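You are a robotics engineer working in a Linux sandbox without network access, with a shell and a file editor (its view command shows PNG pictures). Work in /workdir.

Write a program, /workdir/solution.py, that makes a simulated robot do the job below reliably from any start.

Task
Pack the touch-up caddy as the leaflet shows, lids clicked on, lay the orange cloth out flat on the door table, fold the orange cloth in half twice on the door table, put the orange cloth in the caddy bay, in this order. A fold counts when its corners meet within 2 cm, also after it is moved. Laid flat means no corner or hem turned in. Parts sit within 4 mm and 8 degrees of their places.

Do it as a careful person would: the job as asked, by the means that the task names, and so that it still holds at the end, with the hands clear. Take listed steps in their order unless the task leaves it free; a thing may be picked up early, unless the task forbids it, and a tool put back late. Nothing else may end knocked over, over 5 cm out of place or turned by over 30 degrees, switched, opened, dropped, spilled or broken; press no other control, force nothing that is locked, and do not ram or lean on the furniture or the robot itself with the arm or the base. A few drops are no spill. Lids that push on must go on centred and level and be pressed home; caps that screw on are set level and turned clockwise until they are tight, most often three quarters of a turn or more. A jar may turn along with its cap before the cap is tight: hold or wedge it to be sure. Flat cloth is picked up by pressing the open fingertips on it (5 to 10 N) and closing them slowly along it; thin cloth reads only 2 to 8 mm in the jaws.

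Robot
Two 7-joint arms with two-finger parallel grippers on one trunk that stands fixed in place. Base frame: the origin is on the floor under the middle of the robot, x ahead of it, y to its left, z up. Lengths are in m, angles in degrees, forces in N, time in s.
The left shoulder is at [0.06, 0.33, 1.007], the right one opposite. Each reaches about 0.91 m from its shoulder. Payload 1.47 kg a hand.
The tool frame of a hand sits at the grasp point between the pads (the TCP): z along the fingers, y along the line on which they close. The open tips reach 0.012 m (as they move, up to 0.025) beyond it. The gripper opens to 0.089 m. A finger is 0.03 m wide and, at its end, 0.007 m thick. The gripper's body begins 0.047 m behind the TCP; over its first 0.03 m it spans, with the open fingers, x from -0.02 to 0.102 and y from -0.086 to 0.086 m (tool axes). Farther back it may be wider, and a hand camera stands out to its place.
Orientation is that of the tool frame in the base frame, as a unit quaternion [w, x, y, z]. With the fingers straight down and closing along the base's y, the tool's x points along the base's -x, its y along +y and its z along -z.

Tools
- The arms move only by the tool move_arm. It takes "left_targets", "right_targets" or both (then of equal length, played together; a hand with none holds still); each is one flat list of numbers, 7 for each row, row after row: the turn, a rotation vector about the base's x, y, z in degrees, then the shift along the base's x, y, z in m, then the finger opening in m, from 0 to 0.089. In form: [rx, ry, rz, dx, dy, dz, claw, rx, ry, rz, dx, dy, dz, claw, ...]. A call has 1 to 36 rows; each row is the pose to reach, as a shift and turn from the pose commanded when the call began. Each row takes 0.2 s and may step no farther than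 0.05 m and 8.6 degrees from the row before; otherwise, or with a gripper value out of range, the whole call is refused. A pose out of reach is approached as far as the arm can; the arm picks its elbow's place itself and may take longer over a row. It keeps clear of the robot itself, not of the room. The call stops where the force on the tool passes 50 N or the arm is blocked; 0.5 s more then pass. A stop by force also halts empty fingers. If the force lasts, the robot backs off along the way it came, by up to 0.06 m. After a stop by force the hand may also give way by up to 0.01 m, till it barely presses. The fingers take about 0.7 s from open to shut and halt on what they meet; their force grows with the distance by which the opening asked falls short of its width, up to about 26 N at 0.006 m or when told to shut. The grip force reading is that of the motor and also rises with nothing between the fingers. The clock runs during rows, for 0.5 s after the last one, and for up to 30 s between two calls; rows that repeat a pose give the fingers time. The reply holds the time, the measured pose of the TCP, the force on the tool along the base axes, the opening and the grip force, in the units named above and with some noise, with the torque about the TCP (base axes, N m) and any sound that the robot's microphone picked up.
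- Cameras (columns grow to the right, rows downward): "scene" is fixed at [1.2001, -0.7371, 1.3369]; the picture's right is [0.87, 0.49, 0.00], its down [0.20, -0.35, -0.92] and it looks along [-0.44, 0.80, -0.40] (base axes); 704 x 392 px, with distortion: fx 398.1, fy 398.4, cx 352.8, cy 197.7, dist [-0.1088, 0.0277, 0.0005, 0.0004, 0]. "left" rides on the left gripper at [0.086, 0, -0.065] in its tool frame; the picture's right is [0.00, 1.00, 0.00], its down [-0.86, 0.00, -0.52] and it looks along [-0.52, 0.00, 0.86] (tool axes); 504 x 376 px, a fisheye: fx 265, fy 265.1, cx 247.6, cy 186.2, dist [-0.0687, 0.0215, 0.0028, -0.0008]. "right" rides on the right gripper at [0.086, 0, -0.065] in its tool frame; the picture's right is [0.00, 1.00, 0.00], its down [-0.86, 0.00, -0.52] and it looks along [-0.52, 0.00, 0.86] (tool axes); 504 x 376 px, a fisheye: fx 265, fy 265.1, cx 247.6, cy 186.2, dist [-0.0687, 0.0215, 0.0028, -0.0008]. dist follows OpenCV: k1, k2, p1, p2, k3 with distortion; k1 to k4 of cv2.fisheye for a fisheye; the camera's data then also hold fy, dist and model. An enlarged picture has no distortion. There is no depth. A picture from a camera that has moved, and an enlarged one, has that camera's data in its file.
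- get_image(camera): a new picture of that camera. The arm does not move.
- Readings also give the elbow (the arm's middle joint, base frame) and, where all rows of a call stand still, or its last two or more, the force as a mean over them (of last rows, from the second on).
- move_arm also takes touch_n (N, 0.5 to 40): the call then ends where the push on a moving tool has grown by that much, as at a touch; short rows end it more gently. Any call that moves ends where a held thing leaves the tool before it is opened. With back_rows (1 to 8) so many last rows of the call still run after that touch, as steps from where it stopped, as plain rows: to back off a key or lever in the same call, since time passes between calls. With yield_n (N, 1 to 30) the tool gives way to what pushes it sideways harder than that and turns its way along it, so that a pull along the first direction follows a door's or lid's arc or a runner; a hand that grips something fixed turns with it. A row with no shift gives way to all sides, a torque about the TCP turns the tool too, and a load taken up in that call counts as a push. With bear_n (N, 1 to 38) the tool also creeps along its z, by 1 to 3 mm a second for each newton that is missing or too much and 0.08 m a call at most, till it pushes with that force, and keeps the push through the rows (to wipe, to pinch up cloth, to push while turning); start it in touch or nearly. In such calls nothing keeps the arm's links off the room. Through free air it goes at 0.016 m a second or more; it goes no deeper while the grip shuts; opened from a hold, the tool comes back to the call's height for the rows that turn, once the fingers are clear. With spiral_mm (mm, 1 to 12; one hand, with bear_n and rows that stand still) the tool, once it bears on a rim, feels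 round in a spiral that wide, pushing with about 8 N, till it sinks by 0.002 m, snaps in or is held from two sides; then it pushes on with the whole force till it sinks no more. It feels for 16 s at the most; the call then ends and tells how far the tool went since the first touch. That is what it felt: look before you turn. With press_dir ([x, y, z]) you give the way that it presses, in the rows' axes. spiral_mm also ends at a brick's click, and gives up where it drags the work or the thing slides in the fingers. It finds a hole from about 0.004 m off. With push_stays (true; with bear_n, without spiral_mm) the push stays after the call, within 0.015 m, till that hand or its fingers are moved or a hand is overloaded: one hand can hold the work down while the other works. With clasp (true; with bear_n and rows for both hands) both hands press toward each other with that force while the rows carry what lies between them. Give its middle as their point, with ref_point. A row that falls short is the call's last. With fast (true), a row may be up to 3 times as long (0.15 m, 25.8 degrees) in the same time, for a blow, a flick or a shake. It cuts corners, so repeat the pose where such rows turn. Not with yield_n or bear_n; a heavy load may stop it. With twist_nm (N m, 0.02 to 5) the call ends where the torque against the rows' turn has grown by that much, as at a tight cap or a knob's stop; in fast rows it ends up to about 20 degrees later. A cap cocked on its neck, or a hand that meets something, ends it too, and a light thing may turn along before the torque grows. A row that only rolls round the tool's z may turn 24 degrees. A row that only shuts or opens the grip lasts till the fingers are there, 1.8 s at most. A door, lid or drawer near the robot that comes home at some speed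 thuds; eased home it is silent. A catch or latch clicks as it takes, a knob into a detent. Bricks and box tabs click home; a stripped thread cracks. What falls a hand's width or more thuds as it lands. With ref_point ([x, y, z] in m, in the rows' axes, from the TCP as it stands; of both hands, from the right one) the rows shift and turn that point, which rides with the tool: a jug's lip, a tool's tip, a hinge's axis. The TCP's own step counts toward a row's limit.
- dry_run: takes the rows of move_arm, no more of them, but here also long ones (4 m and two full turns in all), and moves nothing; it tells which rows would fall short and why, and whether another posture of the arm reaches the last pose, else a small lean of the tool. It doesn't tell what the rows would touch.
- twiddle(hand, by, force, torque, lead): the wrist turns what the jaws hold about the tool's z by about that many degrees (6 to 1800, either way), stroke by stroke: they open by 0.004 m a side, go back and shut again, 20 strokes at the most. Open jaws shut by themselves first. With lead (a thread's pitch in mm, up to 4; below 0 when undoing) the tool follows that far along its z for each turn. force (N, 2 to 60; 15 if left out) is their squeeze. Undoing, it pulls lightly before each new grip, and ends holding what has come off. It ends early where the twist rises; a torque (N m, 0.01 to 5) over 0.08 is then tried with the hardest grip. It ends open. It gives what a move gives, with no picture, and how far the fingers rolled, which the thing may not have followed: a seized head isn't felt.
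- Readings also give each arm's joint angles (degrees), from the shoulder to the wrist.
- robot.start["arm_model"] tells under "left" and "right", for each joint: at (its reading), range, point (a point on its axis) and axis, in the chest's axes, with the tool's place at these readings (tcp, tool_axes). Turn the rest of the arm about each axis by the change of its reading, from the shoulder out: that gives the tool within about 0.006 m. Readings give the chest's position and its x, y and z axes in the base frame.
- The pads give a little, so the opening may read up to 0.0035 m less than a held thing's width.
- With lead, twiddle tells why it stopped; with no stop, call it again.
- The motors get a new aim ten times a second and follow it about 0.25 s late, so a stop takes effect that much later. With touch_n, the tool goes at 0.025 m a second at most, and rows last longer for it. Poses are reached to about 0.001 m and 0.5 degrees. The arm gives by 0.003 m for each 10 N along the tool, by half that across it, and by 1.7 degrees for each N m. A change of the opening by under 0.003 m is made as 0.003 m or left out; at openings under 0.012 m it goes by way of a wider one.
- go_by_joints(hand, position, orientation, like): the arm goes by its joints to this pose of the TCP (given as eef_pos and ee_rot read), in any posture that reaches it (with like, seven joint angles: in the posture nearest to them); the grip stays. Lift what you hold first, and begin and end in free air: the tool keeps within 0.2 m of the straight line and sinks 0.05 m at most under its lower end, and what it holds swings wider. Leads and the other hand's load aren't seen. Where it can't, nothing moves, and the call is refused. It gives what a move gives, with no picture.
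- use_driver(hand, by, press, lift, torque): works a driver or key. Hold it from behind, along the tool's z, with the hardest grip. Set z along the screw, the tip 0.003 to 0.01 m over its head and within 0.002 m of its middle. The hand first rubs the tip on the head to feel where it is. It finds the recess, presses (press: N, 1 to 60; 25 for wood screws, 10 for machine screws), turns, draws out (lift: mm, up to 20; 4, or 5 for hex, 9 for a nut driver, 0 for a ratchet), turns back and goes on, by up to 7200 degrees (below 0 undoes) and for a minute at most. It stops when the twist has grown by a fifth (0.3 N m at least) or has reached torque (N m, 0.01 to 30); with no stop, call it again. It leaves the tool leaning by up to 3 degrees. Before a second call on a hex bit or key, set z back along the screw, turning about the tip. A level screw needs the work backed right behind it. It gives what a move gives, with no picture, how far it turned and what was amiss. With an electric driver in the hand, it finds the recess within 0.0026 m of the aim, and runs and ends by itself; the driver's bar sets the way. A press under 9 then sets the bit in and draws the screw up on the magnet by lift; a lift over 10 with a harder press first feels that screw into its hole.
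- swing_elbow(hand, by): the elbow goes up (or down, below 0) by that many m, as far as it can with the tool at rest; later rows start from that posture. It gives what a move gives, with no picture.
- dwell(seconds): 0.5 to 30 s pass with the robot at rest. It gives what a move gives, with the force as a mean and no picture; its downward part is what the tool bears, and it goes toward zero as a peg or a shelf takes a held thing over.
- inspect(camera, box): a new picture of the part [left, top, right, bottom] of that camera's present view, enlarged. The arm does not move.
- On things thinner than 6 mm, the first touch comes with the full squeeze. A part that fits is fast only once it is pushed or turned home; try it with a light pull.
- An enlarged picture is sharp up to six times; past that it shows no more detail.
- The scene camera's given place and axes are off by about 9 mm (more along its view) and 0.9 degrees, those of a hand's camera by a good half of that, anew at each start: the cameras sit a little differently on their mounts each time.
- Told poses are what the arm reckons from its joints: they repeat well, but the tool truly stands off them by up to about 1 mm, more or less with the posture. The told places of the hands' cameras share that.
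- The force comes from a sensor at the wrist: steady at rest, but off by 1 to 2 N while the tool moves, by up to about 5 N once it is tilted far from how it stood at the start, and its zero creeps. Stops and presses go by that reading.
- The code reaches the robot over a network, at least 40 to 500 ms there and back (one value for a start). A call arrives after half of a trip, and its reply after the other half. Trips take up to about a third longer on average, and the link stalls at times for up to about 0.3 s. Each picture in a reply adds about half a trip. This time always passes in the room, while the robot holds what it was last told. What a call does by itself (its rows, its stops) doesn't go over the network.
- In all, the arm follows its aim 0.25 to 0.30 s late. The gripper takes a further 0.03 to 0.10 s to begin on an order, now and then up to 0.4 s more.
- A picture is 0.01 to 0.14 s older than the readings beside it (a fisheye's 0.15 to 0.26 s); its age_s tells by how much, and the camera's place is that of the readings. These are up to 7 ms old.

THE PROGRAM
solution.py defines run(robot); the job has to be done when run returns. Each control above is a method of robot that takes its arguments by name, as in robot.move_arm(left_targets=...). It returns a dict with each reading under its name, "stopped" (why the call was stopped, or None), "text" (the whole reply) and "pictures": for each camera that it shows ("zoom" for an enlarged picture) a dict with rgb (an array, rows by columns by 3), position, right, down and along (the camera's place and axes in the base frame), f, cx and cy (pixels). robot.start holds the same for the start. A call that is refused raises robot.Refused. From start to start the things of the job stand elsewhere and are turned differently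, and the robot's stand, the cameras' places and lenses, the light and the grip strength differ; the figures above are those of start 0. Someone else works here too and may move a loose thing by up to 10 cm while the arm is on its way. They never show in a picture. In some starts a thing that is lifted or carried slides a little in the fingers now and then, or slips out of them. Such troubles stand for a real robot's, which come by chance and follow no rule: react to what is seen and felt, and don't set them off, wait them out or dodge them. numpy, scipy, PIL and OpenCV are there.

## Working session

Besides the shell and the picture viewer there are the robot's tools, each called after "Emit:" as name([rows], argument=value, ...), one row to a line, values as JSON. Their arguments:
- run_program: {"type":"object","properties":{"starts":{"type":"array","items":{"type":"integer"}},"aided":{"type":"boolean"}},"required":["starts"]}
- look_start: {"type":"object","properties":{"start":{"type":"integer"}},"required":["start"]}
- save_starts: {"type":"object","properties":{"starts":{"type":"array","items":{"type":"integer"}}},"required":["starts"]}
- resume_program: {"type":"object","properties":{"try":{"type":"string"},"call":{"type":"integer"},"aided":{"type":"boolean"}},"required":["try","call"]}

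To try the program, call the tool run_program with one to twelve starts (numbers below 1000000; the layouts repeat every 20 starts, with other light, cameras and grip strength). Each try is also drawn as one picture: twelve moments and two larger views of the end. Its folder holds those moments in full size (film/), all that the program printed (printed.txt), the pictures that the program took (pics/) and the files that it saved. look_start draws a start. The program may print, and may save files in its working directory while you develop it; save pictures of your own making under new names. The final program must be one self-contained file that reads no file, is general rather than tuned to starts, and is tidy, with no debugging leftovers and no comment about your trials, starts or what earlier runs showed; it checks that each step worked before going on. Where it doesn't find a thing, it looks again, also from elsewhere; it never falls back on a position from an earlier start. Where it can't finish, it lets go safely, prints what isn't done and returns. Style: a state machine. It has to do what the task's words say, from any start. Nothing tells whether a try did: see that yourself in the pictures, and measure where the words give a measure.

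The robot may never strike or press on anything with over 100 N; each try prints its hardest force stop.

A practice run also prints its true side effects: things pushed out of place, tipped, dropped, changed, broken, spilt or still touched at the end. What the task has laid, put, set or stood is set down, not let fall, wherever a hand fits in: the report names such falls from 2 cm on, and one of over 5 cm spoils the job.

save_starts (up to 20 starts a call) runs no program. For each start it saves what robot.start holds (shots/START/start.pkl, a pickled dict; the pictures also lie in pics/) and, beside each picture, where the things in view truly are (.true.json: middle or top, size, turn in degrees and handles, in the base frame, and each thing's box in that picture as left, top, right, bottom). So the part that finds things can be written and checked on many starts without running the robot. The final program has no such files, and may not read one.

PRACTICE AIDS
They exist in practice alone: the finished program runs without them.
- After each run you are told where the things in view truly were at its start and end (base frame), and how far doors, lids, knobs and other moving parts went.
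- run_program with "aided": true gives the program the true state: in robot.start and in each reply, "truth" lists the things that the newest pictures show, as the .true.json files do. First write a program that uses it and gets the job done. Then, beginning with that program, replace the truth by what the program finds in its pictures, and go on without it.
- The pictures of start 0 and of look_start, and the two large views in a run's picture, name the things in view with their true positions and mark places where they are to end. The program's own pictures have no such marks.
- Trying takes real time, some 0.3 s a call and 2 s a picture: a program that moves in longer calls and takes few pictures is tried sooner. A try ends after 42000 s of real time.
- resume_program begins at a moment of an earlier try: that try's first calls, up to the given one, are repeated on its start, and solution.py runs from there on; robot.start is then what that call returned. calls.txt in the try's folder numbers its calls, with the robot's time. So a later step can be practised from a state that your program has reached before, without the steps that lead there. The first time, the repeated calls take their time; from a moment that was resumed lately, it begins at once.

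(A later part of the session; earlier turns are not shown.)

Emit:
run_program(starts=[112,113,114,115,116,117,118,119,120,121,124,126], aided=true)

```text
start 112: the program ran to its end; ended at 1218 s after 584 calls; force stops 1, the hardest at 50 N; side effects: none; picture: runs/033_start112/film.png
truly, at the start (base frame, m): white touch-up jar middle [0.47, 0.698, 0.906], turned 90.0 degrees; white wax stick middle [0.59, 0.63, 0.892], turned 90.0 degrees; sage touch-up jar middle [0.47, 0.562, 0.906], turned 90.0 degrees; sage wax stick middle [0.633, 0.76, 0.887], turned 171.0 degrees; walnut touch-up jar middle [0.47, 0.63, 0.906], turned 90.0 degrees; walnut wax stick middle [0.59, 0.562, 0.892], turned 90.0 degrees; stain marker middle [0.5, 0.596, 0.921], turned 90.0 degrees; jar lid middle [0.53, 0.562, 0.891], turned 90.0 degrees; jar lid middle [0.53, 0.63, 0.891], turned 90.0 degrees; jar lid middle [0.53, 0.698, 0.891], turned 90.0 degrees; orange cloth middle [0.669, 0.291, 0.901], its own corners [[0.701, 0.267, 0.881], [0.743, 0.343, 0.894], [0.68, 0.358, 0.923], [0.612, 0.194, 0.936]], 26% lying open; door table top [0.7, 0.45, 0.88], turned 90.0 degrees; caddy bay top [0.53, 0.63, 0.885], turned 90.0 degrees; leaflet middle [0.543, 0.024, 1.013], turned 89.0 degrees
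truly, at the end (base frame, m): white touch-up jar middle [0.655, 0.561, 0.906], turned 90.0 degrees; white wax stick middle [0.7, 0.561, 0.905], turned 90.0 degrees; sage touch-up jar middle [0.655, 0.631, 0.906], turned 91.0 degrees; sage wax stick middle [0.701, 0.631, 0.905], turned 90.0 degrees; walnut touch-up jar middle [0.655, 0.7, 0.906], turned 105.0 degrees; walnut wax stick middle [0.701, 0.701, 0.905], turned 90.0 degrees; stain marker middle [0.655, 0.666, 0.921], turned 90.0 degrees; jar lid middle [0.655, 0.561, 0.927], turned 165.0 degrees; jar lid middle [0.655, 0.631, 0.927], turned 81.0 degrees; jar lid middle [0.655, 0.7, 0.927], turned 45.0 degrees; orange cloth middle [0.656, 0.0, 0.888], its own corners [[0.734, -0.081, 0.881], [0.515, -0.12, 0.899], [0.608, -0.001, 0.889], [0.734, 0.183, 0.881]], 43% lying open; door table top [0.7, 0.45, 0.88], turned 90.0 degrees; caddy bay top [0.531, 0.63, 0.885], turned 90.0 degrees; teal t-shirt middle [0.556, -0.302, 0.918], its own corners (two of the hem, then the upper outer ends) [[0.637, -0.314, 0.882], [0.548, -0.329, 0.881], [0.537, -0.202, 0.881], [0.61, -0.377, 0.882]], the middle of its top edge [0.468, -0.242, 0.882], 16% lying open

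start 113: the program ran to its end; ended at 1176 s after 759 calls; force stops 0; side effects: none; picture: runs/033_start113/film.png
truly, at the start (base frame, m): white touch-up jar middle [0.47, 0.748, 0.906], turned 90.0 degrees; white wax stick middle [0.59, 0.68, 0.892], turned 90.0 degrees; sage touch-up jar middle [0.47, 0.612, 0.906], turned 90.0 degrees; sage wax stick middle [0.59, 0.748, 0.892], turned 90.0 degrees; walnut touch-up jar middle [0.47, 0.68, 0.906], turned 90.0 degrees; walnut wax stick middle [0.59, 0.612, 0.892], turned 90.0 degrees; stain marker middle [0.5, 0.646, 0.921], turned 90.0 degrees; jar lid middle [0.53, 0.612, 0.891], turned 90.0 degrees; jar lid middle [0.53, 0.68, 0.891], turned 90.0 degrees; jar lid middle [0.53, 0.748, 0.891], turned 90.0 degrees; orange cloth middle [0.705, 0.364, 0.902], its own corners [[0.716, 0.343, 0.881], [0.762, 0.437, 0.905], [0.717, 0.443, 0.922], [0.633, 0.257, 0.881]], 28% lying open; door table top [0.7, 0.5, 0.88], turned 90.0 degrees; caddy bay top [0.53, 0.68, 0.885], turned 90.0 degrees; leaflet middle [0.485, 0.074, 1.013], turned 91.0 degrees; teal t-shirt middle [0.556, -0.252, 0.918], its own corners (two of the hem, then the upper outer ends) [[0.637, -0.264, 0.882], [0.548, -0.279, 0.881], [0.537, -0.152, 0.881], [0.61, -0.327, 0.882]], the middle of its top edge [0.468, -0.192, 0.882], 16% lying open; touch-up caddy middle [0.57, 0.68, 0.892], turned 90.0 degrees
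truly, at the end (base frame, m): white touch-up jar middle [0.655, 0.61, 0.906], turned 96.0 degrees; white wax stick middle [0.7, 0.61, 0.905], turned 90.0 degrees; sage touch-up jar middle [0.656, 0.681, 0.906], turned 102.0 degrees; sage wax stick middle [0.7, 0.68, 0.905], turned 90.0 degrees; walnut touch-up jar middle [0.653, 0.75, 0.906], turned 105.0 degrees; walnut wax stick middle [0.699, 0.75, 0.905], turned 90.0 degrees; stain marker middle [0.499, 0.646, 0.921], turned 88.0 degrees; jar lid middle [0.53, 0.612, 0.891], turned 90.0 degrees; jar lid middle [0.61, 0.7, 0.891], turned 177.0 degrees; jar lid middle [0.53, 0.748, 0.891], turned 90.0 degrees; orange cloth middle [0.557, 0.277, 0.884], its own corners [[0.627, 0.207, 0.882], [0.632, 0.197, 0.881], [0.63, 0.199, 0.885], [0.635, 0.214, 0.881]], 26% lying open; door table top [0.7, 0.5, 0.88], turned 90.0 degrees; caddy bay top [0.53, 0.68, 0.885], turned 90.0 degrees; teal t-shirt middle [0.556, -0.252, 0.918], its own corners (two of the hem, then the upper outer ends) [[0.637, -0.264, 0.882], [0.548, -0.279, 0.881], [0.537, -0.152, 0.881], [0.61, -0.327, 0.882]], the middle of its top edge [0.468, -0.192, 0.882], 16% lying open

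start 114: the program ran to its end; ended at 691 s after 325 calls; force stops 0; side effects: none; picture: runs/033_start114/film.png
truly, at the start (base frame, m): white touch-up jar middle [0.47, 0.748, 0.906], turned 90.0 degrees; white wax stick middle [0.59, 0.68, 0.892], turned 90.0 degrees; sage touch-up jar middle [0.47, 0.612, 0.906], turned 90.0 degrees; sage wax stick middle [0.631, 0.823, 0.887], turned 90.0 degrees; walnut touch-up jar middle [0.47, 0.68, 0.906], turned 90.0 degrees; walnut wax stick middle [0.59, 0.612, 0.892], turned 90.0 degrees; stain marker middle [0.5, 0.646, 0.921], turned 90.0 degrees; jar lid middle [0.53, 0.612, 0.891], turned 90.0 degrees; jar lid middle [0.53, 0.68, 0.891], turned 90.0 degrees; jar lid middle [0.53, 0.748, 0.891], turned 90.0 degrees; orange cloth middle [0.73, 0.419, 0.897], its own corners [[0.741, 0.366, 0.881], [0.813, 0.435, 0.883], [0.73, 0.514, 0.881], [0.665, 0.291, 0.881]], 32% lying open; door table top [0.7, 0.5, 0.88], turned 90.0 degrees; caddy bay top [0.53, 0.68, 0.885], turned 90.0 degrees; leaflet middle [0.547, 0.077, 1.013], turned 93.0 degrees; teal t-shirt middle [0.556, -0.252, 0.918], its own corners (two of the hem, then the upper outer ends) [[0.637, -0.264, 0.882], [0.548, -0.279, 0.881], [0.537, -0.152, 0.881], [0.61, -0.327, 0.882]], the middle of its top edge [0.468, -0.192, 0.882], 16% lying open
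truly, at the end (base frame, m): white touch-up jar middle [0.655, 0.611, 0.906], turned 79.0 degrees; white wax stick middle [0.7, 0.61, 0.905], turned 90.0 degrees; sage touch-up jar middle [0.654, 0.68, 0.906], turned 104.0 degrees; sage wax stick middle [0.7, 0.681, 0.905], turned 90.0 degrees; walnut touch-up jar middle [0.655, 0.751, 0.906], turned 105.0 degrees; walnut wax stick middle [0.7, 0.75, 0.905], turned 90.0 degrees; stain marker middle [0.654, 0.715, 0.921], turned 90.0 degrees; jar lid middle [0.655, 0.611, 0.927], turned -177.0 degrees; jar lid middle [0.654, 0.68, 0.927], turned 75.0 degrees; jar lid middle [0.655, 0.751, 0.927], turned 50.0 degrees; orange cloth middle [0.533, 0.683, 0.888], its own corners [[0.612, 0.618, 0.889], [0.608, 0.616, 0.886], [0.609, 0.613, 0.886], [0.609, 0.608, 0.887]], 26% lying open; door table top [0.7, 0.5, 0.88], turned 90.0 degrees; caddy bay top [0.53, 0.68, 0.885], turned 90.0 degrees; leaflet middle [0.553, 0.076, 1.013], turned 91.0 degrees; teal t-shirt middle [0.556, -0.252, 0.918], its own corners (two of the hem, then the upper outer ends) [[0.637, -0.264, 0.882], [0.548, -0.279, 0.881], [0.537, -0.152, 0.881], [0.61, -0.327, 0.882]], the middle of its top edge [0.468, -0.192, 0.882], 16% lying open

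start 115: the program ran to its end; ended at 1322 s after 696 calls; force stops 0; side effects: none; picture: runs/033_start115/film.png
truly, at the start (base frame, m): white touch-up jar middle [0.47, 0.748, 0.906], turned 90.0 degrees; white wax stick middle [0.59, 0.68, 0.892], turned 90.0 degrees; sage touch-up jar middle [0.47, 0.612, 0.906], turned 90.0 degrees; sage wax stick middle [0.59, 0.748, 0.892], turned 90.0 degrees; walnut touch-up jar middle [0.47, 0.68, 0.906], turned 90.0 degrees; walnut wax stick middle [0.59, 0.612, 0.892], turned 90.0 degrees; stain marker middle [0.5, 0.646, 0.921], turned 90.0 degrees; jar lid middle [0.53, 0.612, 0.891], turned 90.0 degrees; jar lid middle [0.53, 0.68, 0.891], turned 90.0 degrees; jar lid middle [0.53, 0.748, 0.891], turned 90.0 degrees; orange cloth middle [0.619, 0.329, 0.905], its own corners [[0.654, 0.306, 0.881], [0.691, 0.395, 0.896], [0.63, 0.387, 0.926], [0.563, 0.202, 0.914]], 21% lying open; door table top [0.7, 0.5, 0.88], turned 90.0 degrees; caddy bay top [0.531, 0.68, 0.885], turned 90.0 degrees; leaflet middle [0.478, 0.085, 1.013], turned 88.0 degrees; teal t-shirt middle [0.556, -0.252, 0.918], its own corners (two of the hem, then the upper outer ends) [[0.637, -0.264, 0.882], [0.548, -0.279, 0.881], [0.537, -0.152, 0.881], [0.61, -0.328, 0.882]], the middle of its top edge [0.468, -0.192, 0.882], 16% lying open
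truly, at the end (base frame, m): white touch-up jar middle [0.656, 0.611, 0.906], turned 105.0 degrees; white wax stick middle [0.7, 0.611, 0.905], turned 90.0 degrees; sage touch-up jar middle [0.655, 0.68, 0.906], turned 96.0 degrees; sage wax stick middle [0.7, 0.68, 0.905], turned 90.0 degrees; walnut touch-up jar middle [0.654, 0.75, 0.906], turned 105.0 degrees; walnut wax stick middle [0.7, 0.75, 0.905], turned 90.0 degrees; stain marker middle [0.5, 0.646, 0.921], turned 80.0 degrees; jar lid middle [0.517, 0.714, 0.904], turned 90.0 degrees; jar lid middle [0.655, 0.68, 0.927], turned 75.0 degrees; jar lid middle [0.654, 0.75, 0.927], turned 39.0 degrees; orange cloth middle [0.636, 0.149, 0.885], its own corners [[0.734, 0.264, 0.885], [0.733, -0.039, 0.884], [0.74, 0.228, 0.886], [0.467, 0.24, 0.887]], 49% lying open; door table top [0.7, 0.5, 0.88], turned 90.0 degrees; caddy bay top [0.531, 0.68, 0.885], turned 90.0 degrees; teal t-shirt middle [0.556, -0.252, 0.918], its own corners (two of the hem, then the upper outer ends) [[0.637, -0.264, 0.882], [0.548, -0.279, 0.881], [0.537, -0.152, 0.881], [0.61, -0.328, 0.882]], the middle of its top edge [0.468, -0.192, 0.882], 16% lying open

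start 116: the program ran to its end; ended at 1229 s after 610 calls; force stops 0; side effects: none; picture: runs/033_start116/film.png
truly, at the start (base frame, m): white touch-up jar middle [0.47, 0.748, 0.906], turned 90.0 degrees; white wax stick middle [0.59, 0.68, 0.892], turned 90.0 degrees; sage touch-up jar middle [0.47, 0.612, 0.906], turned 90.0 degrees; sage wax stick middle [0.616, 0.814, 0.887], turned 158.0 degrees; walnut touch-up jar middle [0.47, 0.68, 0.906], turned 90.0 degrees; walnut wax stick middle [0.59, 0.612, 0.892], turned 90.0 degrees; stain marker middle [0.5, 0.646, 0.921], turned 90.0 degrees; jar lid middle [0.53, 0.612, 0.891], turned 90.0 degrees; jar lid middle [0.53, 0.68, 0.891], turned 90.0 degrees; jar lid middle [0.53, 0.748, 0.891], turned 90.0 degrees; orange cloth middle [0.604, 0.365, 0.9], its own corners [[0.634, 0.331, 0.881], [0.678, 0.399, 0.894], [0.617, 0.445, 0.909], [0.571, 0.348, 0.934]], 21% lying open; door table top [0.7, 0.5, 0.88], turned 90.0 degrees; caddy bay top [0.531, 0.68, 0.885], turned 90.0 degrees; leaflet middle [0.51, 0.081, 1.013], turned 83.0 degrees; touch-up caddy middle [0.57, 0.68, 0.892], turned 90.0 degrees
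truly, at the end (base frame, m): white touch-up jar middle [0.654, 0.61, 0.906], turned -179.0 degrees; white wax stick middle [0.7, 0.61, 0.905], turned 90.0 degrees; sage touch-up jar middle [0.655, 0.679, 0.906], turned 114.0 degrees; sage wax stick middle [0.7, 0.68, 0.905], turned -90.0 degrees; walnut touch-up jar middle [0.655, 0.751, 0.906], turned 100.0 degrees; walnut wax stick middle [0.7, 0.751, 0.905], turned 90.0 degrees; stain marker middle [0.656, 0.715, 0.921], turned 134.0 degrees; jar lid middle [0.654, 0.61, 0.927], turned -175.0 degrees; jar lid middle [0.655, 0.679, 0.927], turned 59.0 degrees; jar lid middle [0.655, 0.751, 0.927], turned 46.0 degrees; orange cloth middle [0.528, 0.088, 0.882], its own corners [[0.676, 0.259, 0.881], [0.676, -0.044, 0.885], [0.382, -0.079, 0.881], [0.373, 0.219, 0.881]], 89% lying open; door table top [0.7, 0.5, 0.88], turned 90.0 degrees; caddy bay top [0.531, 0.68, 0.885], turned 90.0 degrees; teal t-shirt middle [0.556, -0.252, 0.918], its own corners (two of the hem, then the upper outer ends) [[0.637, -0.264, 0.882], [0.548, -0.279, 0.881], [0.537, -0.152, 0.881], [0.61, -0.328, 0.882]], the middle of its top edge [0.468, -0.192, 0.882], 16% lying open

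start 117: the program ran to its end; ended at 1409 s after 758 calls; force stops 0; side effects: none; picture: runs/033_start117/film.png
truly, at the start (base frame, m): white touch-up jar middle [0.47, 0.748, 0.906], turned 90.0 degrees; white wax stick middle [0.59, 0.68, 0.892], turned 90.0 degrees; sage touch-up jar middle [0.47, 0.612, 0.906], turned 90.0 degrees; sage wax stick middle [0.638, 0.819, 0.887], turned 172.0 degrees; walnut touch-up jar middle [0.47, 0.68, 0.906], turned 90.0 degrees; walnut wax stick middle [0.59, 0.612, 0.892], turned 90.0 degrees; stain marker middle [0.5, 0.646, 0.921], turned 90.0 degrees; jar lid middle [0.53, 0.612, 0.891], turned 90.0 degrees; jar lid middle [0.53, 0.68, 0.891], turned 90.0 degrees; jar lid middle [0.53, 0.748, 0.891], turned 90.0 degrees; orange cloth middle [0.726, 0.369, 0.9], its own corners [[0.737, 0.349, 0.881], [0.798, 0.414, 0.886], [0.731, 0.457, 0.881], [0.667, 0.252, 0.881]], 29% lying open; door table top [0.7, 0.5, 0.88], turned 90.0 degrees; caddy bay top [0.53, 0.68, 0.885], turned 90.0 degrees; leaflet middle [0.47, 0.07, 1.013], turned 90.0 degrees; touch-up caddy middle [0.57, 0.68, 0.892], turned 90.0 degrees; teal t-shirt middle [0.556, -0.252, 0.918], its own corners (two of the hem, then the upper outer ends) [[0.637, -0.264, 0.882], [0.548, -0.279, 0.881], [0.537, -0.152, 0.881], [0.61, -0.327, 0.882]], the middle of its top edge [0.468, -0.192, 0.882], 16% lying open
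truly, at the end (base frame, m): white touch-up jar middle [0.656, 0.612, 0.906], turned 91.0 degrees; white wax stick middle [0.7, 0.612, 0.905], turned 90.0 degrees; sage touch-up jar middle [0.655, 0.682, 0.906], turned 105.0 degrees; sage wax stick middle [0.7, 0.681, 0.905], turned 90.0 degrees; walnut touch-up jar middle [0.584, 0.629, 0.906], turned 4.0 degrees; walnut wax stick middle [0.7, 0.752, 0.905], turned 90.0 degrees; stain marker middle [0.5, 0.647, 0.921], turned 90.0 degrees; jar lid middle [0.656, 0.612, 0.927], turned 165.0 degrees; jar lid middle [0.53, 0.681, 0.891], turned 90.0 degrees; jar lid middle [0.584, 0.629, 0.928], turned -154.0 degrees; orange cloth middle [0.59, 0.052, 0.886], its own corners [[0.514, 0.092, 0.881], [0.601, -0.072, 0.902], [0.596, 0.14, 0.889], [0.601, 0.247, 0.889]], 55% lying open; door table top [0.7, 0.5, 0.88], turned 90.0 degrees; caddy bay top [0.531, 0.681, 0.885], turned 90.0 degrees; teal t-shirt middle [0.556, -0.252, 0.918], its own corners (two of the hem, then the upper outer ends) [[0.637, -0.264, 0.882], [0.548, -0.279, 0.881], [0.537, -0.152, 0.881], [0.61, -0.327, 0.882]], the middle of its top edge [0.468, -0.192, 0.882], 16% lying open

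start 118: the program ran to its end; ended at 860 s after 421 calls; force stops 1, the hardest at 62 N; side effects: tu cloth on the floor; picture: runs/033_start118/film.png
truly, at the start (base frame, m): white touch-up jar middle [0.47, 0.748, 0.906], turned 90.0 degrees; white wax stick middle [0.59, 0.68, 0.892], turned 90.0 degrees; sage touch-up jar middle [0.47, 0.612, 0.906], turned 90.0 degrees; sage wax stick middle [0.59, 0.748, 0.892], turned 90.0 degrees; walnut touch-up jar middle [0.47, 0.68, 0.906], turned 90.0 degrees; walnut wax stick middle [0.59, 0.612, 0.892], turned 90.0 degrees; stain marker middle [0.5, 0.646, 0.921], turned 90.0 degrees; jar lid middle [0.53, 0.612, 0.891], turned 90.0 degrees; jar lid middle [0.53, 0.68, 0.891], turned 90.0 degrees; jar lid middle [0.53, 0.748, 0.891], turned 90.0 degrees; orange cloth middle [0.625, 0.361, 0.899], its own corners [[0.645, 0.331, 0.881], [0.704, 0.403, 0.881], [0.65, 0.435, 0.913], [0.544, 0.243, 0.884]], 28% lying open; door table top [0.7, 0.5, 0.88], turned 90.0 degrees; caddy bay top [0.53, 0.68, 0.885], turned 90.0 degrees; leaflet middle [0.502, 0.077, 1.013], turned 88.0 degrees; teal t-shirt middle [0.556, -0.252, 0.918], its own corners (two of the hem, then the upper outer ends) [[0.637, -0.264, 0.882], [0.548, -0.279, 0.881], [0.537, -0.152, 0.881], [0.61, -0.327, 0.882]], the middle of its top edge [0.468, -0.192, 0.882], 16% lying open
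truly, at the end (base frame, m): white touch-up jar middle [0.655, 0.61, 0.906], turned 87.0 degrees; white wax stick middle [0.7, 0.611, 0.905], turned 90.0 degrees; sage touch-up jar middle [0.655, 0.68, 0.906], turned 94.0 degrees; sage wax stick middle [0.7, 0.68, 0.905], turned 90.0 degrees; walnut touch-up jar middle [0.656, 0.751, 0.906], turned 104.0 degrees; walnut wax stick middle [0.699, 0.751, 0.905], turned 90.0 degrees; stain marker middle [0.655, 0.715, 0.921], turned -53.0 degrees; jar lid middle [0.655, 0.61, 0.927], turned 45.0 degrees; jar lid middle [0.655, 0.68, 0.927], turned 90.0 degrees; jar lid middle [0.656, 0.751, 0.927], turned 41.0 degrees; orange cloth middle [0.347, -0.254, 0.005], its own corners [[0.399, -0.15, 0.039], [0.515, -0.288, 0.009], [0.29, -0.455, 0.001], [0.178, -0.179, 0.019]], 76% lying open; door table top [0.7, 0.5, 0.88], turned 90.0 degrees; caddy bay top [0.53, 0.68, 0.885], turned 90.0 degrees; teal t-shirt middle [0.554, -0.253, 0.916], its own corners (two of the hem, then the upper outer ends) [[0.637, -0.264, 0.882], [0.548, -0.279, 0.881], [0.537, -0.152, 0.881], [0.61, -0.327, 0.882]], the middle of its top edge [0.466, -0.188, 0.882], 17% lying open

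start 119: the program ran to its end; ended at 677 s after 350 calls; force stops 0; side effects: none; picture: runs/033_start119/film.png
truly, at the start (base frame, m): white touch-up jar middle [0.47, 0.748, 0.906], turned 90.0 degrees; white wax stick middle [0.59, 0.68, 0.892], turned 90.0 degrees; sage touch-up jar middle [0.47, 0.612, 0.906], turned 90.0 degrees; sage wax stick middle [0.59, 0.748, 0.892], turned 90.0 degrees; walnut touch-up jar middle [0.47, 0.68, 0.906], turned 90.0 degrees; walnut wax stick middle [0.59, 0.612, 0.892], turned 90.0 degrees; stain marker middle [0.5, 0.646, 0.921], turned 90.0 degrees; jar lid middle [0.53, 0.612, 0.891], turned 90.0 degrees; jar lid middle [0.53, 0.68, 0.891], turned 90.0 degrees; jar lid middle [0.53, 0.748, 0.891], turned 90.0 degrees; orange cloth middle [0.726, 0.36, 0.901], its own corners [[0.748, 0.331, 0.881], [0.808, 0.395, 0.882], [0.737, 0.419, 0.932], [0.64, 0.24, 0.884]], 29% lying open; door table top [0.7, 0.5, 0.88], turned 90.0 degrees; caddy bay top [0.53, 0.68, 0.885], turned 90.0 degrees; leaflet middle [0.517, 0.083, 1.013], turned 86.0 degrees; teal t-shirt middle [0.556, -0.252, 0.918], its own corners (two of the hem, then the upper outer ends) [[0.637, -0.264, 0.882], [0.548, -0.279, 0.881], [0.537, -0.152, 0.881], [0.61, -0.327, 0.882]], the middle of its top edge [0.468, -0.192, 0.882], 16% lying open; touch-up caddy middle [0.57, 0.68, 0.892], turned 90.0 degrees
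truly, at the end (base frame, m): white touch-up jar middle [0.655, 0.611, 0.906], turned 78.0 degrees; white wax stick middle [0.7, 0.611, 0.905], turned 90.0 degrees; sage touch-up jar middle [0.655, 0.68, 0.906], turned 91.0 degrees; sage wax stick middle [0.7, 0.681, 0.905], turned 90.0 degrees; walnut touch-up jar middle [0.654, 0.75, 0.906], turned 105.0 degrees; walnut wax stick middle [0.701, 0.751, 0.905], turned 90.0 degrees; stain marker middle [0.655, 0.716, 0.921], turned 130.0 degrees; jar lid middle [0.655, 0.611, 0.927], turned 165.0 degrees; jar lid middle [0.655, 0.68, 0.927], turned 103.0 degrees; jar lid middle [0.654, 0.75, 0.927], turned 61.0 degrees; orange cloth middle [0.535, 0.68, 0.888], its own corners [[0.614, 0.616, 0.886], [0.607, 0.613, 0.886], [0.611, 0.6, 0.886], [0.612, 0.61, 0.887]], 26% lying open; door table top [0.7, 0.5, 0.88], turned 90.0 degrees; caddy bay top [0.531, 0.68, 0.885], turned 90.0 degrees; leaflet middle [0.519, 0.079, 1.013], turned 84.0 degrees; teal t-shirt middle [0.556, -0.252, 0.918], its own corners (two of the hem, then the upper outer ends) [[0.637, -0.264, 0.882], [0.548, -0.279, 0.881], [0.537, -0.152, 0.881], [0.61, -0.327, 0.882]], the middle of its top edge [0.468, -0.192, 0.882], 16% lying open

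start 120: the program ran to its end; ended at 1147 s after 506 calls; force stops 0; side effects: none; picture: runs/033_start120/film.png
truly, at the start (base frame, m): white touch-up jar middle [0.47, 0.748, 0.906], turned 90.0 degrees; white wax stick middle [0.59, 0.68, 0.892], turned 90.0 degrees; sage touch-up jar middle [0.47, 0.612, 0.906], turned 90.0 degrees; sage wax stick middle [0.59, 0.748, 0.892], turned 90.0 degrees; walnut touch-up jar middle [0.47, 0.68, 0.906], turned 90.0 degrees; walnut wax stick middle [0.59, 0.612, 0.892], turned 90.0 degrees; stain marker middle [0.5, 0.646, 0.921], turned 90.0 degrees; jar lid middle [0.53, 0.612, 0.891], turned 90.0 degrees; jar lid middle [0.53, 0.68, 0.891], turned 90.0 degrees; jar lid middle [0.53, 0.748, 0.891], turned 90.0 degrees; orange cloth middle [0.712, 0.401, 0.9], its own corners [[0.725, 0.372, 0.881], [0.796, 0.436, 0.882], [0.734, 0.47, 0.916], [0.613, 0.295, 0.881]], 27% lying open; door table top [0.7, 0.5, 0.88], turned 90.0 degrees; caddy bay top [0.53, 0.68, 0.885], turned 90.0 degrees; leaflet middle [0.491, 0.071, 1.013], turned 90.0 degrees; teal t-shirt middle [0.556, -0.252, 0.918], its own corners (two of the hem, then the upper outer ends) [[0.637, -0.264, 0.882], [0.548, -0.279, 0.881], [0.537, -0.152, 0.881], [0.61, -0.327, 0.882]], the middle of its top edge [0.468, -0.192, 0.882], 16% lying open
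truly, at the end (base frame, m): white touch-up jar middle [0.654, 0.611, 0.906], turned 90.0 degrees; white wax stick middle [0.7, 0.609, 0.905], turned 90.0 degrees; sage touch-up jar middle [0.655, 0.679, 0.906], turned 90.0 degrees; sage wax stick middle [0.7, 0.68, 0.905], turned 90.0 degrees; walnut touch-up jar middle [0.656, 0.751, 0.906], turned 105.0 degrees; walnut wax stick middle [0.7, 0.75, 0.905], turned 90.0 degrees; stain marker middle [0.655, 0.715, 0.921], turned 91.0 degrees; jar lid middle [0.654, 0.611, 0.927], turned 165.0 degrees; jar lid middle [0.655, 0.679, 0.927], turned 60.0 degrees; jar lid middle [0.656, 0.751, 0.927], turned 46.0 degrees; orange cloth middle [0.466, 0.122, 0.887], its own corners [[0.563, 0.078, 0.895], [0.436, 0.256, 0.918], [0.62, 0.165, 0.888], [0.462, 0.004, 0.887]], 47% lying open; door table top [0.7, 0.5, 0.88], turned 90.0 degrees; teal t-shirt middle [0.556, -0.252, 0.918], its own corners (two of the hem, then the upper outer ends) [[0.637, -0.264, 0.882], [0.548, -0.279, 0.881], [0.537, -0.152, 0.881], [0.61, -0.327, 0.882]], the middle of its top edge [0.468, -0.192, 0.882], 16% lying open

start 121: the program ran to its end; ended at 945 s after 486 calls; force stops 0; side effects: none; picture: runs/033_start121/film.png
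truly, at the start (base frame, m): white touch-up jar middle [0.47, 0.748, 0.906], turned 90.0 degrees; white wax stick middle [0.59, 0.68, 0.892], turned 90.0 degrees; sage touch-up jar middle [0.47, 0.612, 0.906], turned 90.0 degrees; sage wax stick middle [0.62, 0.719, 0.892], turned -92.0 degrees; walnut touch-up jar middle [0.47, 0.68, 0.906], turned 90.0 degrees; walnut wax stick middle [0.59, 0.612, 0.892], turned 90.0 degrees; stain marker middle [0.5, 0.646, 0.921], turned 90.0 degrees; jar lid middle [0.53, 0.612, 0.891], turned 90.0 degrees; jar lid middle [0.53, 0.68, 0.891], turned 90.0 degrees; jar lid middle [0.53, 0.748, 0.891], turned 90.0 degrees; orange cloth middle [0.627, 0.357, 0.899], its own corners [[0.664, 0.319, 0.881], [0.697, 0.411, 0.881], [0.625, 0.418, 0.924], [0.555, 0.288, 0.892]], 20% lying open; door table top [0.7, 0.5, 0.88], turned 90.0 degrees; caddy bay top [0.531, 0.68, 0.885], turned 90.0 degrees; leaflet middle [0.534, 0.081, 1.013], turned 87.0 degrees; touch-up caddy middle [0.57, 0.68, 0.892], turned 90.0 degrees
truly, at the end (base frame, m): white touch-up jar middle [0.655, 0.611, 0.906], turned 91.0 degrees; white wax stick middle [0.701, 0.61, 0.905], turned 90.0 degrees; sage touch-up jar middle [0.656, 0.681, 0.906], turned 105.0 degrees; sage wax stick middle [0.7, 0.681, 0.905], turned -90.0 degrees; walnut touch-up jar middle [0.657, 0.751, 0.906], turned 104.0 degrees; walnut wax stick middle [0.701, 0.751, 0.905], turned 90.0 degrees; stain marker middle [0.656, 0.715, 0.921], turned 120.0 degrees; jar lid middle [0.655, 0.611, 0.927], turned 163.0 degrees; jar lid middle [0.656, 0.681, 0.927], turned 85.0 degrees; jar lid middle [0.657, 0.751, 0.927], turned 60.0 degrees; orange cloth middle [0.416, -0.386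, 0.87], its own corners [[0.341, -0.416, 0.716], [0.391, -0.354, 0.881], [0.485, -0.226, 0.917], [0.465, -0.456, 0.861]], 29% lying open; door table top [0.7, 0.5, 0.88], turned 90.0 degrees; caddy bay top [0.531, 0.68, 0.885], turned 90.0 degrees; teal t-shirt middle [0.553, -0.256, 0.915], its own corners (two of the hem, then the upper outer ends) [[0.637, -0.264, 0.882], [0.548, -0.279, 0.881], [0.537, -0.152, 0.881], [0.61, -0.328, 0.882]], the middle of its top edge [0.466, -0.191, 0.881], 17% lying open

start 124: the program ran to its end; ended at 1322 s after 516 calls; force stops 0; side effects: none; picture: runs/033_start124/film.png
truly, at the start (base frame, m): white touch-up jar middle [0.47, 0.748, 0.906], turned 90.0 degrees; white wax stick middle [0.59, 0.68, 0.892], turned 90.0 degrees; sage touch-up jar middle [0.47, 0.612, 0.906], turned 90.0 degrees; sage wax stick middle [0.614, 0.805, 0.887], turned -2.0 degrees; walnut touch-up jar middle [0.47, 0.68, 0.906], turned 90.0 degrees; walnut wax stick middle [0.59, 0.612, 0.892], turned 90.0 degrees; stain marker middle [0.5, 0.646, 0.921], turned 90.0 degrees; jar lid middle [0.53, 0.612, 0.891], turned 90.0 degrees; jar lid middle [0.53, 0.68, 0.891], turned 90.0 degrees; jar lid middle [0.53, 0.748, 0.891], turned 90.0 degrees; orange cloth middle [0.735, 0.377, 0.9], its own corners [[0.754, 0.341, 0.881], [0.822, 0.417, 0.881], [0.773, 0.451, 0.926], [0.63, 0.272, 0.881]], 28% lying open; door table top [0.7, 0.5, 0.88], turned 90.0 degrees; caddy bay top [0.53, 0.68, 0.885], turned 90.0 degrees; leaflet middle [0.508, 0.084, 1.013], turned 92.0 degrees; touch-up caddy middle [0.57, 0.68, 0.892], turned 90.0 degrees; teal t-shirt middle [0.556, -0.252, 0.918], its own corners (two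 of the hem, then the upper outer ends) [[0.637, -0.264, 0.882], [0.548, -0.279, 0.881], [0.537, -0.152, 0.881], [0.61, -0.328, 0.882]], the middle of its top edge [0.468, -0.192, 0.882], 16% lying open
truly, at the end (base frame, m): white touch-up jar middle [0.656, 0.61, 0.906], turned 105.0 degrees; white wax stick middle [0.7, 0.611, 0.905], turned 90.0 degrees; sage touch-up jar middle [0.655, 0.679, 0.906], turned 114.0 degrees; sage wax stick middle [0.7, 0.68, 0.905], turned -90.0 degrees; walnut touch-up jar middle [0.655, 0.749, 0.906], turned -142.0 degrees; walnut wax stick middle [0.7, 0.751, 0.905], turned 90.0 degrees; stain marker middle [0.656, 0.715, 0.921], turned 90.0 degrees; jar lid middle [0.656, 0.61, 0.927], turned 165.0 degrees; jar lid middle [0.655, 0.679, 0.928], turned 91.0 degrees; jar lid middle [0.655, 0.749, 0.927], turned 45.0 degrees; orange cloth middle [0.562, 0.159, 0.886], its own corners [[0.616, -0.026, 0.899], [0.613, 0.166, 0.882], [0.592, 0.308, 0.899], [0.599, 0.104, 0.881]], 39% lying open; door table top [0.7, 0.5, 0.88], turned 90.0 degrees; teal t-shirt middle [0.556, -0.252, 0.918], its own corners (two of the hem, then the upper outer ends) [[0.637, -0.264, 0.882], [0.548, -0.279, 0.881], [0.537, -0.152, 0.881], [0.61, -0.328, 0.882]], the middle of its top edge [0.468, -0.192, 0.882], 16% lying open

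start 126: the program ran to its end; ended at 1330 s after 693 calls; force stops 0; side effects: none; picture: runs/033_start126/film.png
truly, at the start (base frame, m): white touch-up jar middle [0.47, 0.748, 0.906], turned 90.0 degrees; white wax stick middle [0.59, 0.68, 0.892], turned 90.0 degrees; sage touch-up jar middle [0.47, 0.612, 0.906], turned 90.0 degrees; sage wax stick middle [0.596, 0.738, 0.892], turned 16.0 degrees; walnut touch-up jar middle [0.47, 0.68, 0.906], turned 90.0 degrees; walnut wax stick middle [0.59, 0.612, 0.892], turned 90.0 degrees; stain marker middle [0.5, 0.646, 0.921], turned 90.0 degrees; jar lid middle [0.53, 0.612, 0.891], turned 90.0 degrees; jar lid middle [0.53, 0.68, 0.891], turned 90.0 degrees; jar lid middle [0.53, 0.748, 0.891], turned 90.0 degrees; orange cloth middle [0.634, 0.336, 0.903], its own corners [[0.667, 0.315, 0.881], [0.719, 0.392, 0.886], [0.654, 0.389, 0.92], [0.568, 0.207, 0.922]], 23% lying open; door table top [0.7, 0.5, 0.88], turned 90.0 degrees; caddy bay top [0.53, 0.68, 0.885], turned 90.0 degrees; leaflet middle [0.498, 0.08, 1.013], turned 93.0 degrees; teal t-shirt middle [0.556, -0.252, 0.918], its own corners (two of the hem, then the upper outer ends) [[0.637, -0.264, 0.882], [0.548, -0.279, 0.881], [0.537, -0.152, 0.881], [0.61, -0.327, 0.882]], the middle of its top edge [0.468, -0.192, 0.882], 16% lying open
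truly, at the end (base frame, m): white touch-up jar middle [0.655, 0.61, 0.906], turned 104.0 degrees; white wax stick middle [0.699, 0.611, 0.905], turned 90.0 degrees; sage touch-up jar middle [0.576, 0.676, 0.906], turned 35.0 degrees; sage wax stick middle [0.7, 0.681, 0.905], turned 90.0 degrees; walnut touch-up jar middle [0.653, 0.75, 0.906], turned 104.0 degrees; walnut wax stick middle [0.7, 0.751, 0.908], turned 90.0 degrees; stain marker middle [0.5, 0.646, 0.921], turned 90.0 degrees; jar lid middle [0.655, 0.61, 0.927], turned 165.0 degrees; jar lid middle [0.575, 0.676, 0.928], turned -6.0 degrees; jar lid middle [0.529, 0.748, 0.891], turned 90.0 degrees; orange cloth middle [0.563, 0.107, 0.882], its own corners [[0.654, -0.036, 0.881], [0.73, 0.24, 0.888], [0.432, 0.268, 0.881], [0.402, -0.037, 0.881]], 90% lying open; door table top [0.7, 0.5, 0.88], turned 90.0 degrees; caddy bay top [0.53, 0.68, 0.885], turned 90.0 degrees; teal t-shirt middle [0.555, -0.251, 0.917], its own corners (two of the hem, then the upper outer ends) [[0.637, -0.264, 0.882], [0.548, -0.279, 0.881], [0.537, -0.152, 0.881], [0.61, -0.327, 0.882]], the middle of its top edge [0.468, -0.192, 0.882], 16% lying open
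```

```bash
cd /workdir; for f in runs/033_*/log.txt; do echo "$(echo $f | cut -c15-17) $(grep -h 'PACKED' $f | cut -c1-150) | $(tail -1 $f | awk '{print $(NF-1),$NF}') drops $(grep -c 'DROP at' $f) slips $(grep -c 'CARRY' $f) err $(grep -c ERROR $f)"; done; grep -h -A12 ERROR runs/033_*/log.txt | grep -h 'Trouble:\|Error' 
```

```text
112 PACKED [] 21 | 1217.5 155 drops 1 slips 0 err 1
113 PACKED ['packing the black lid', 'packing the black lid', 'packing the black lid', 'packing the walnut marker'] 69 | 1175.4 133 drops 3 slips 4 err 0
114 PACKED [] 29 | 691.2 75 drops 2 slips 0 err 0
115 PACKED ['packing the black lid', 'packing the walnut marker'] 53 | 1320.8 153 drops 2 slips 2 err 1
116 PACKED [] 38 | 1228.9 158 drops 4 slips 0 err 0
117 PACKED ['packing the black lid', 'packing the black lid', 'packing the walnut marker'] 59 | 1408.7 153 drops 2 slips 8 err 1
118 PACKED [] 40 | 859.5 81 drops 3 slips 2 err 1
119 PACKED [] 29 | 676.6 67 drops 2 slips 0 err 0
120 PACKED [] 22 | 1146.5 155 drops 0 slips 0 err 0
121 PACKED [] 28 | 944.9 120 drops 3 slips 0 err 1
124 PACKED [] 30 | 1320.5 154 drops 2 slips 0 err 0
126 PACKED ['packing the black lid', 'packing the black lid', 'packing the walnut marker'] 55 | 1329.5 155 drops 0 slips 9 err 1
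<run_path>.Trouble: the cloth could not be laid out and folded neatly
<run_path>.Trouble: the black lid could not be packed
<run_path>.Trouble: the black lid could not be packed
<run_path>.Trouble: the cloth was not found
<run_path>.Trouble: the cloth was not found
<run_path>.Trouble: the black lid could not be packed
```

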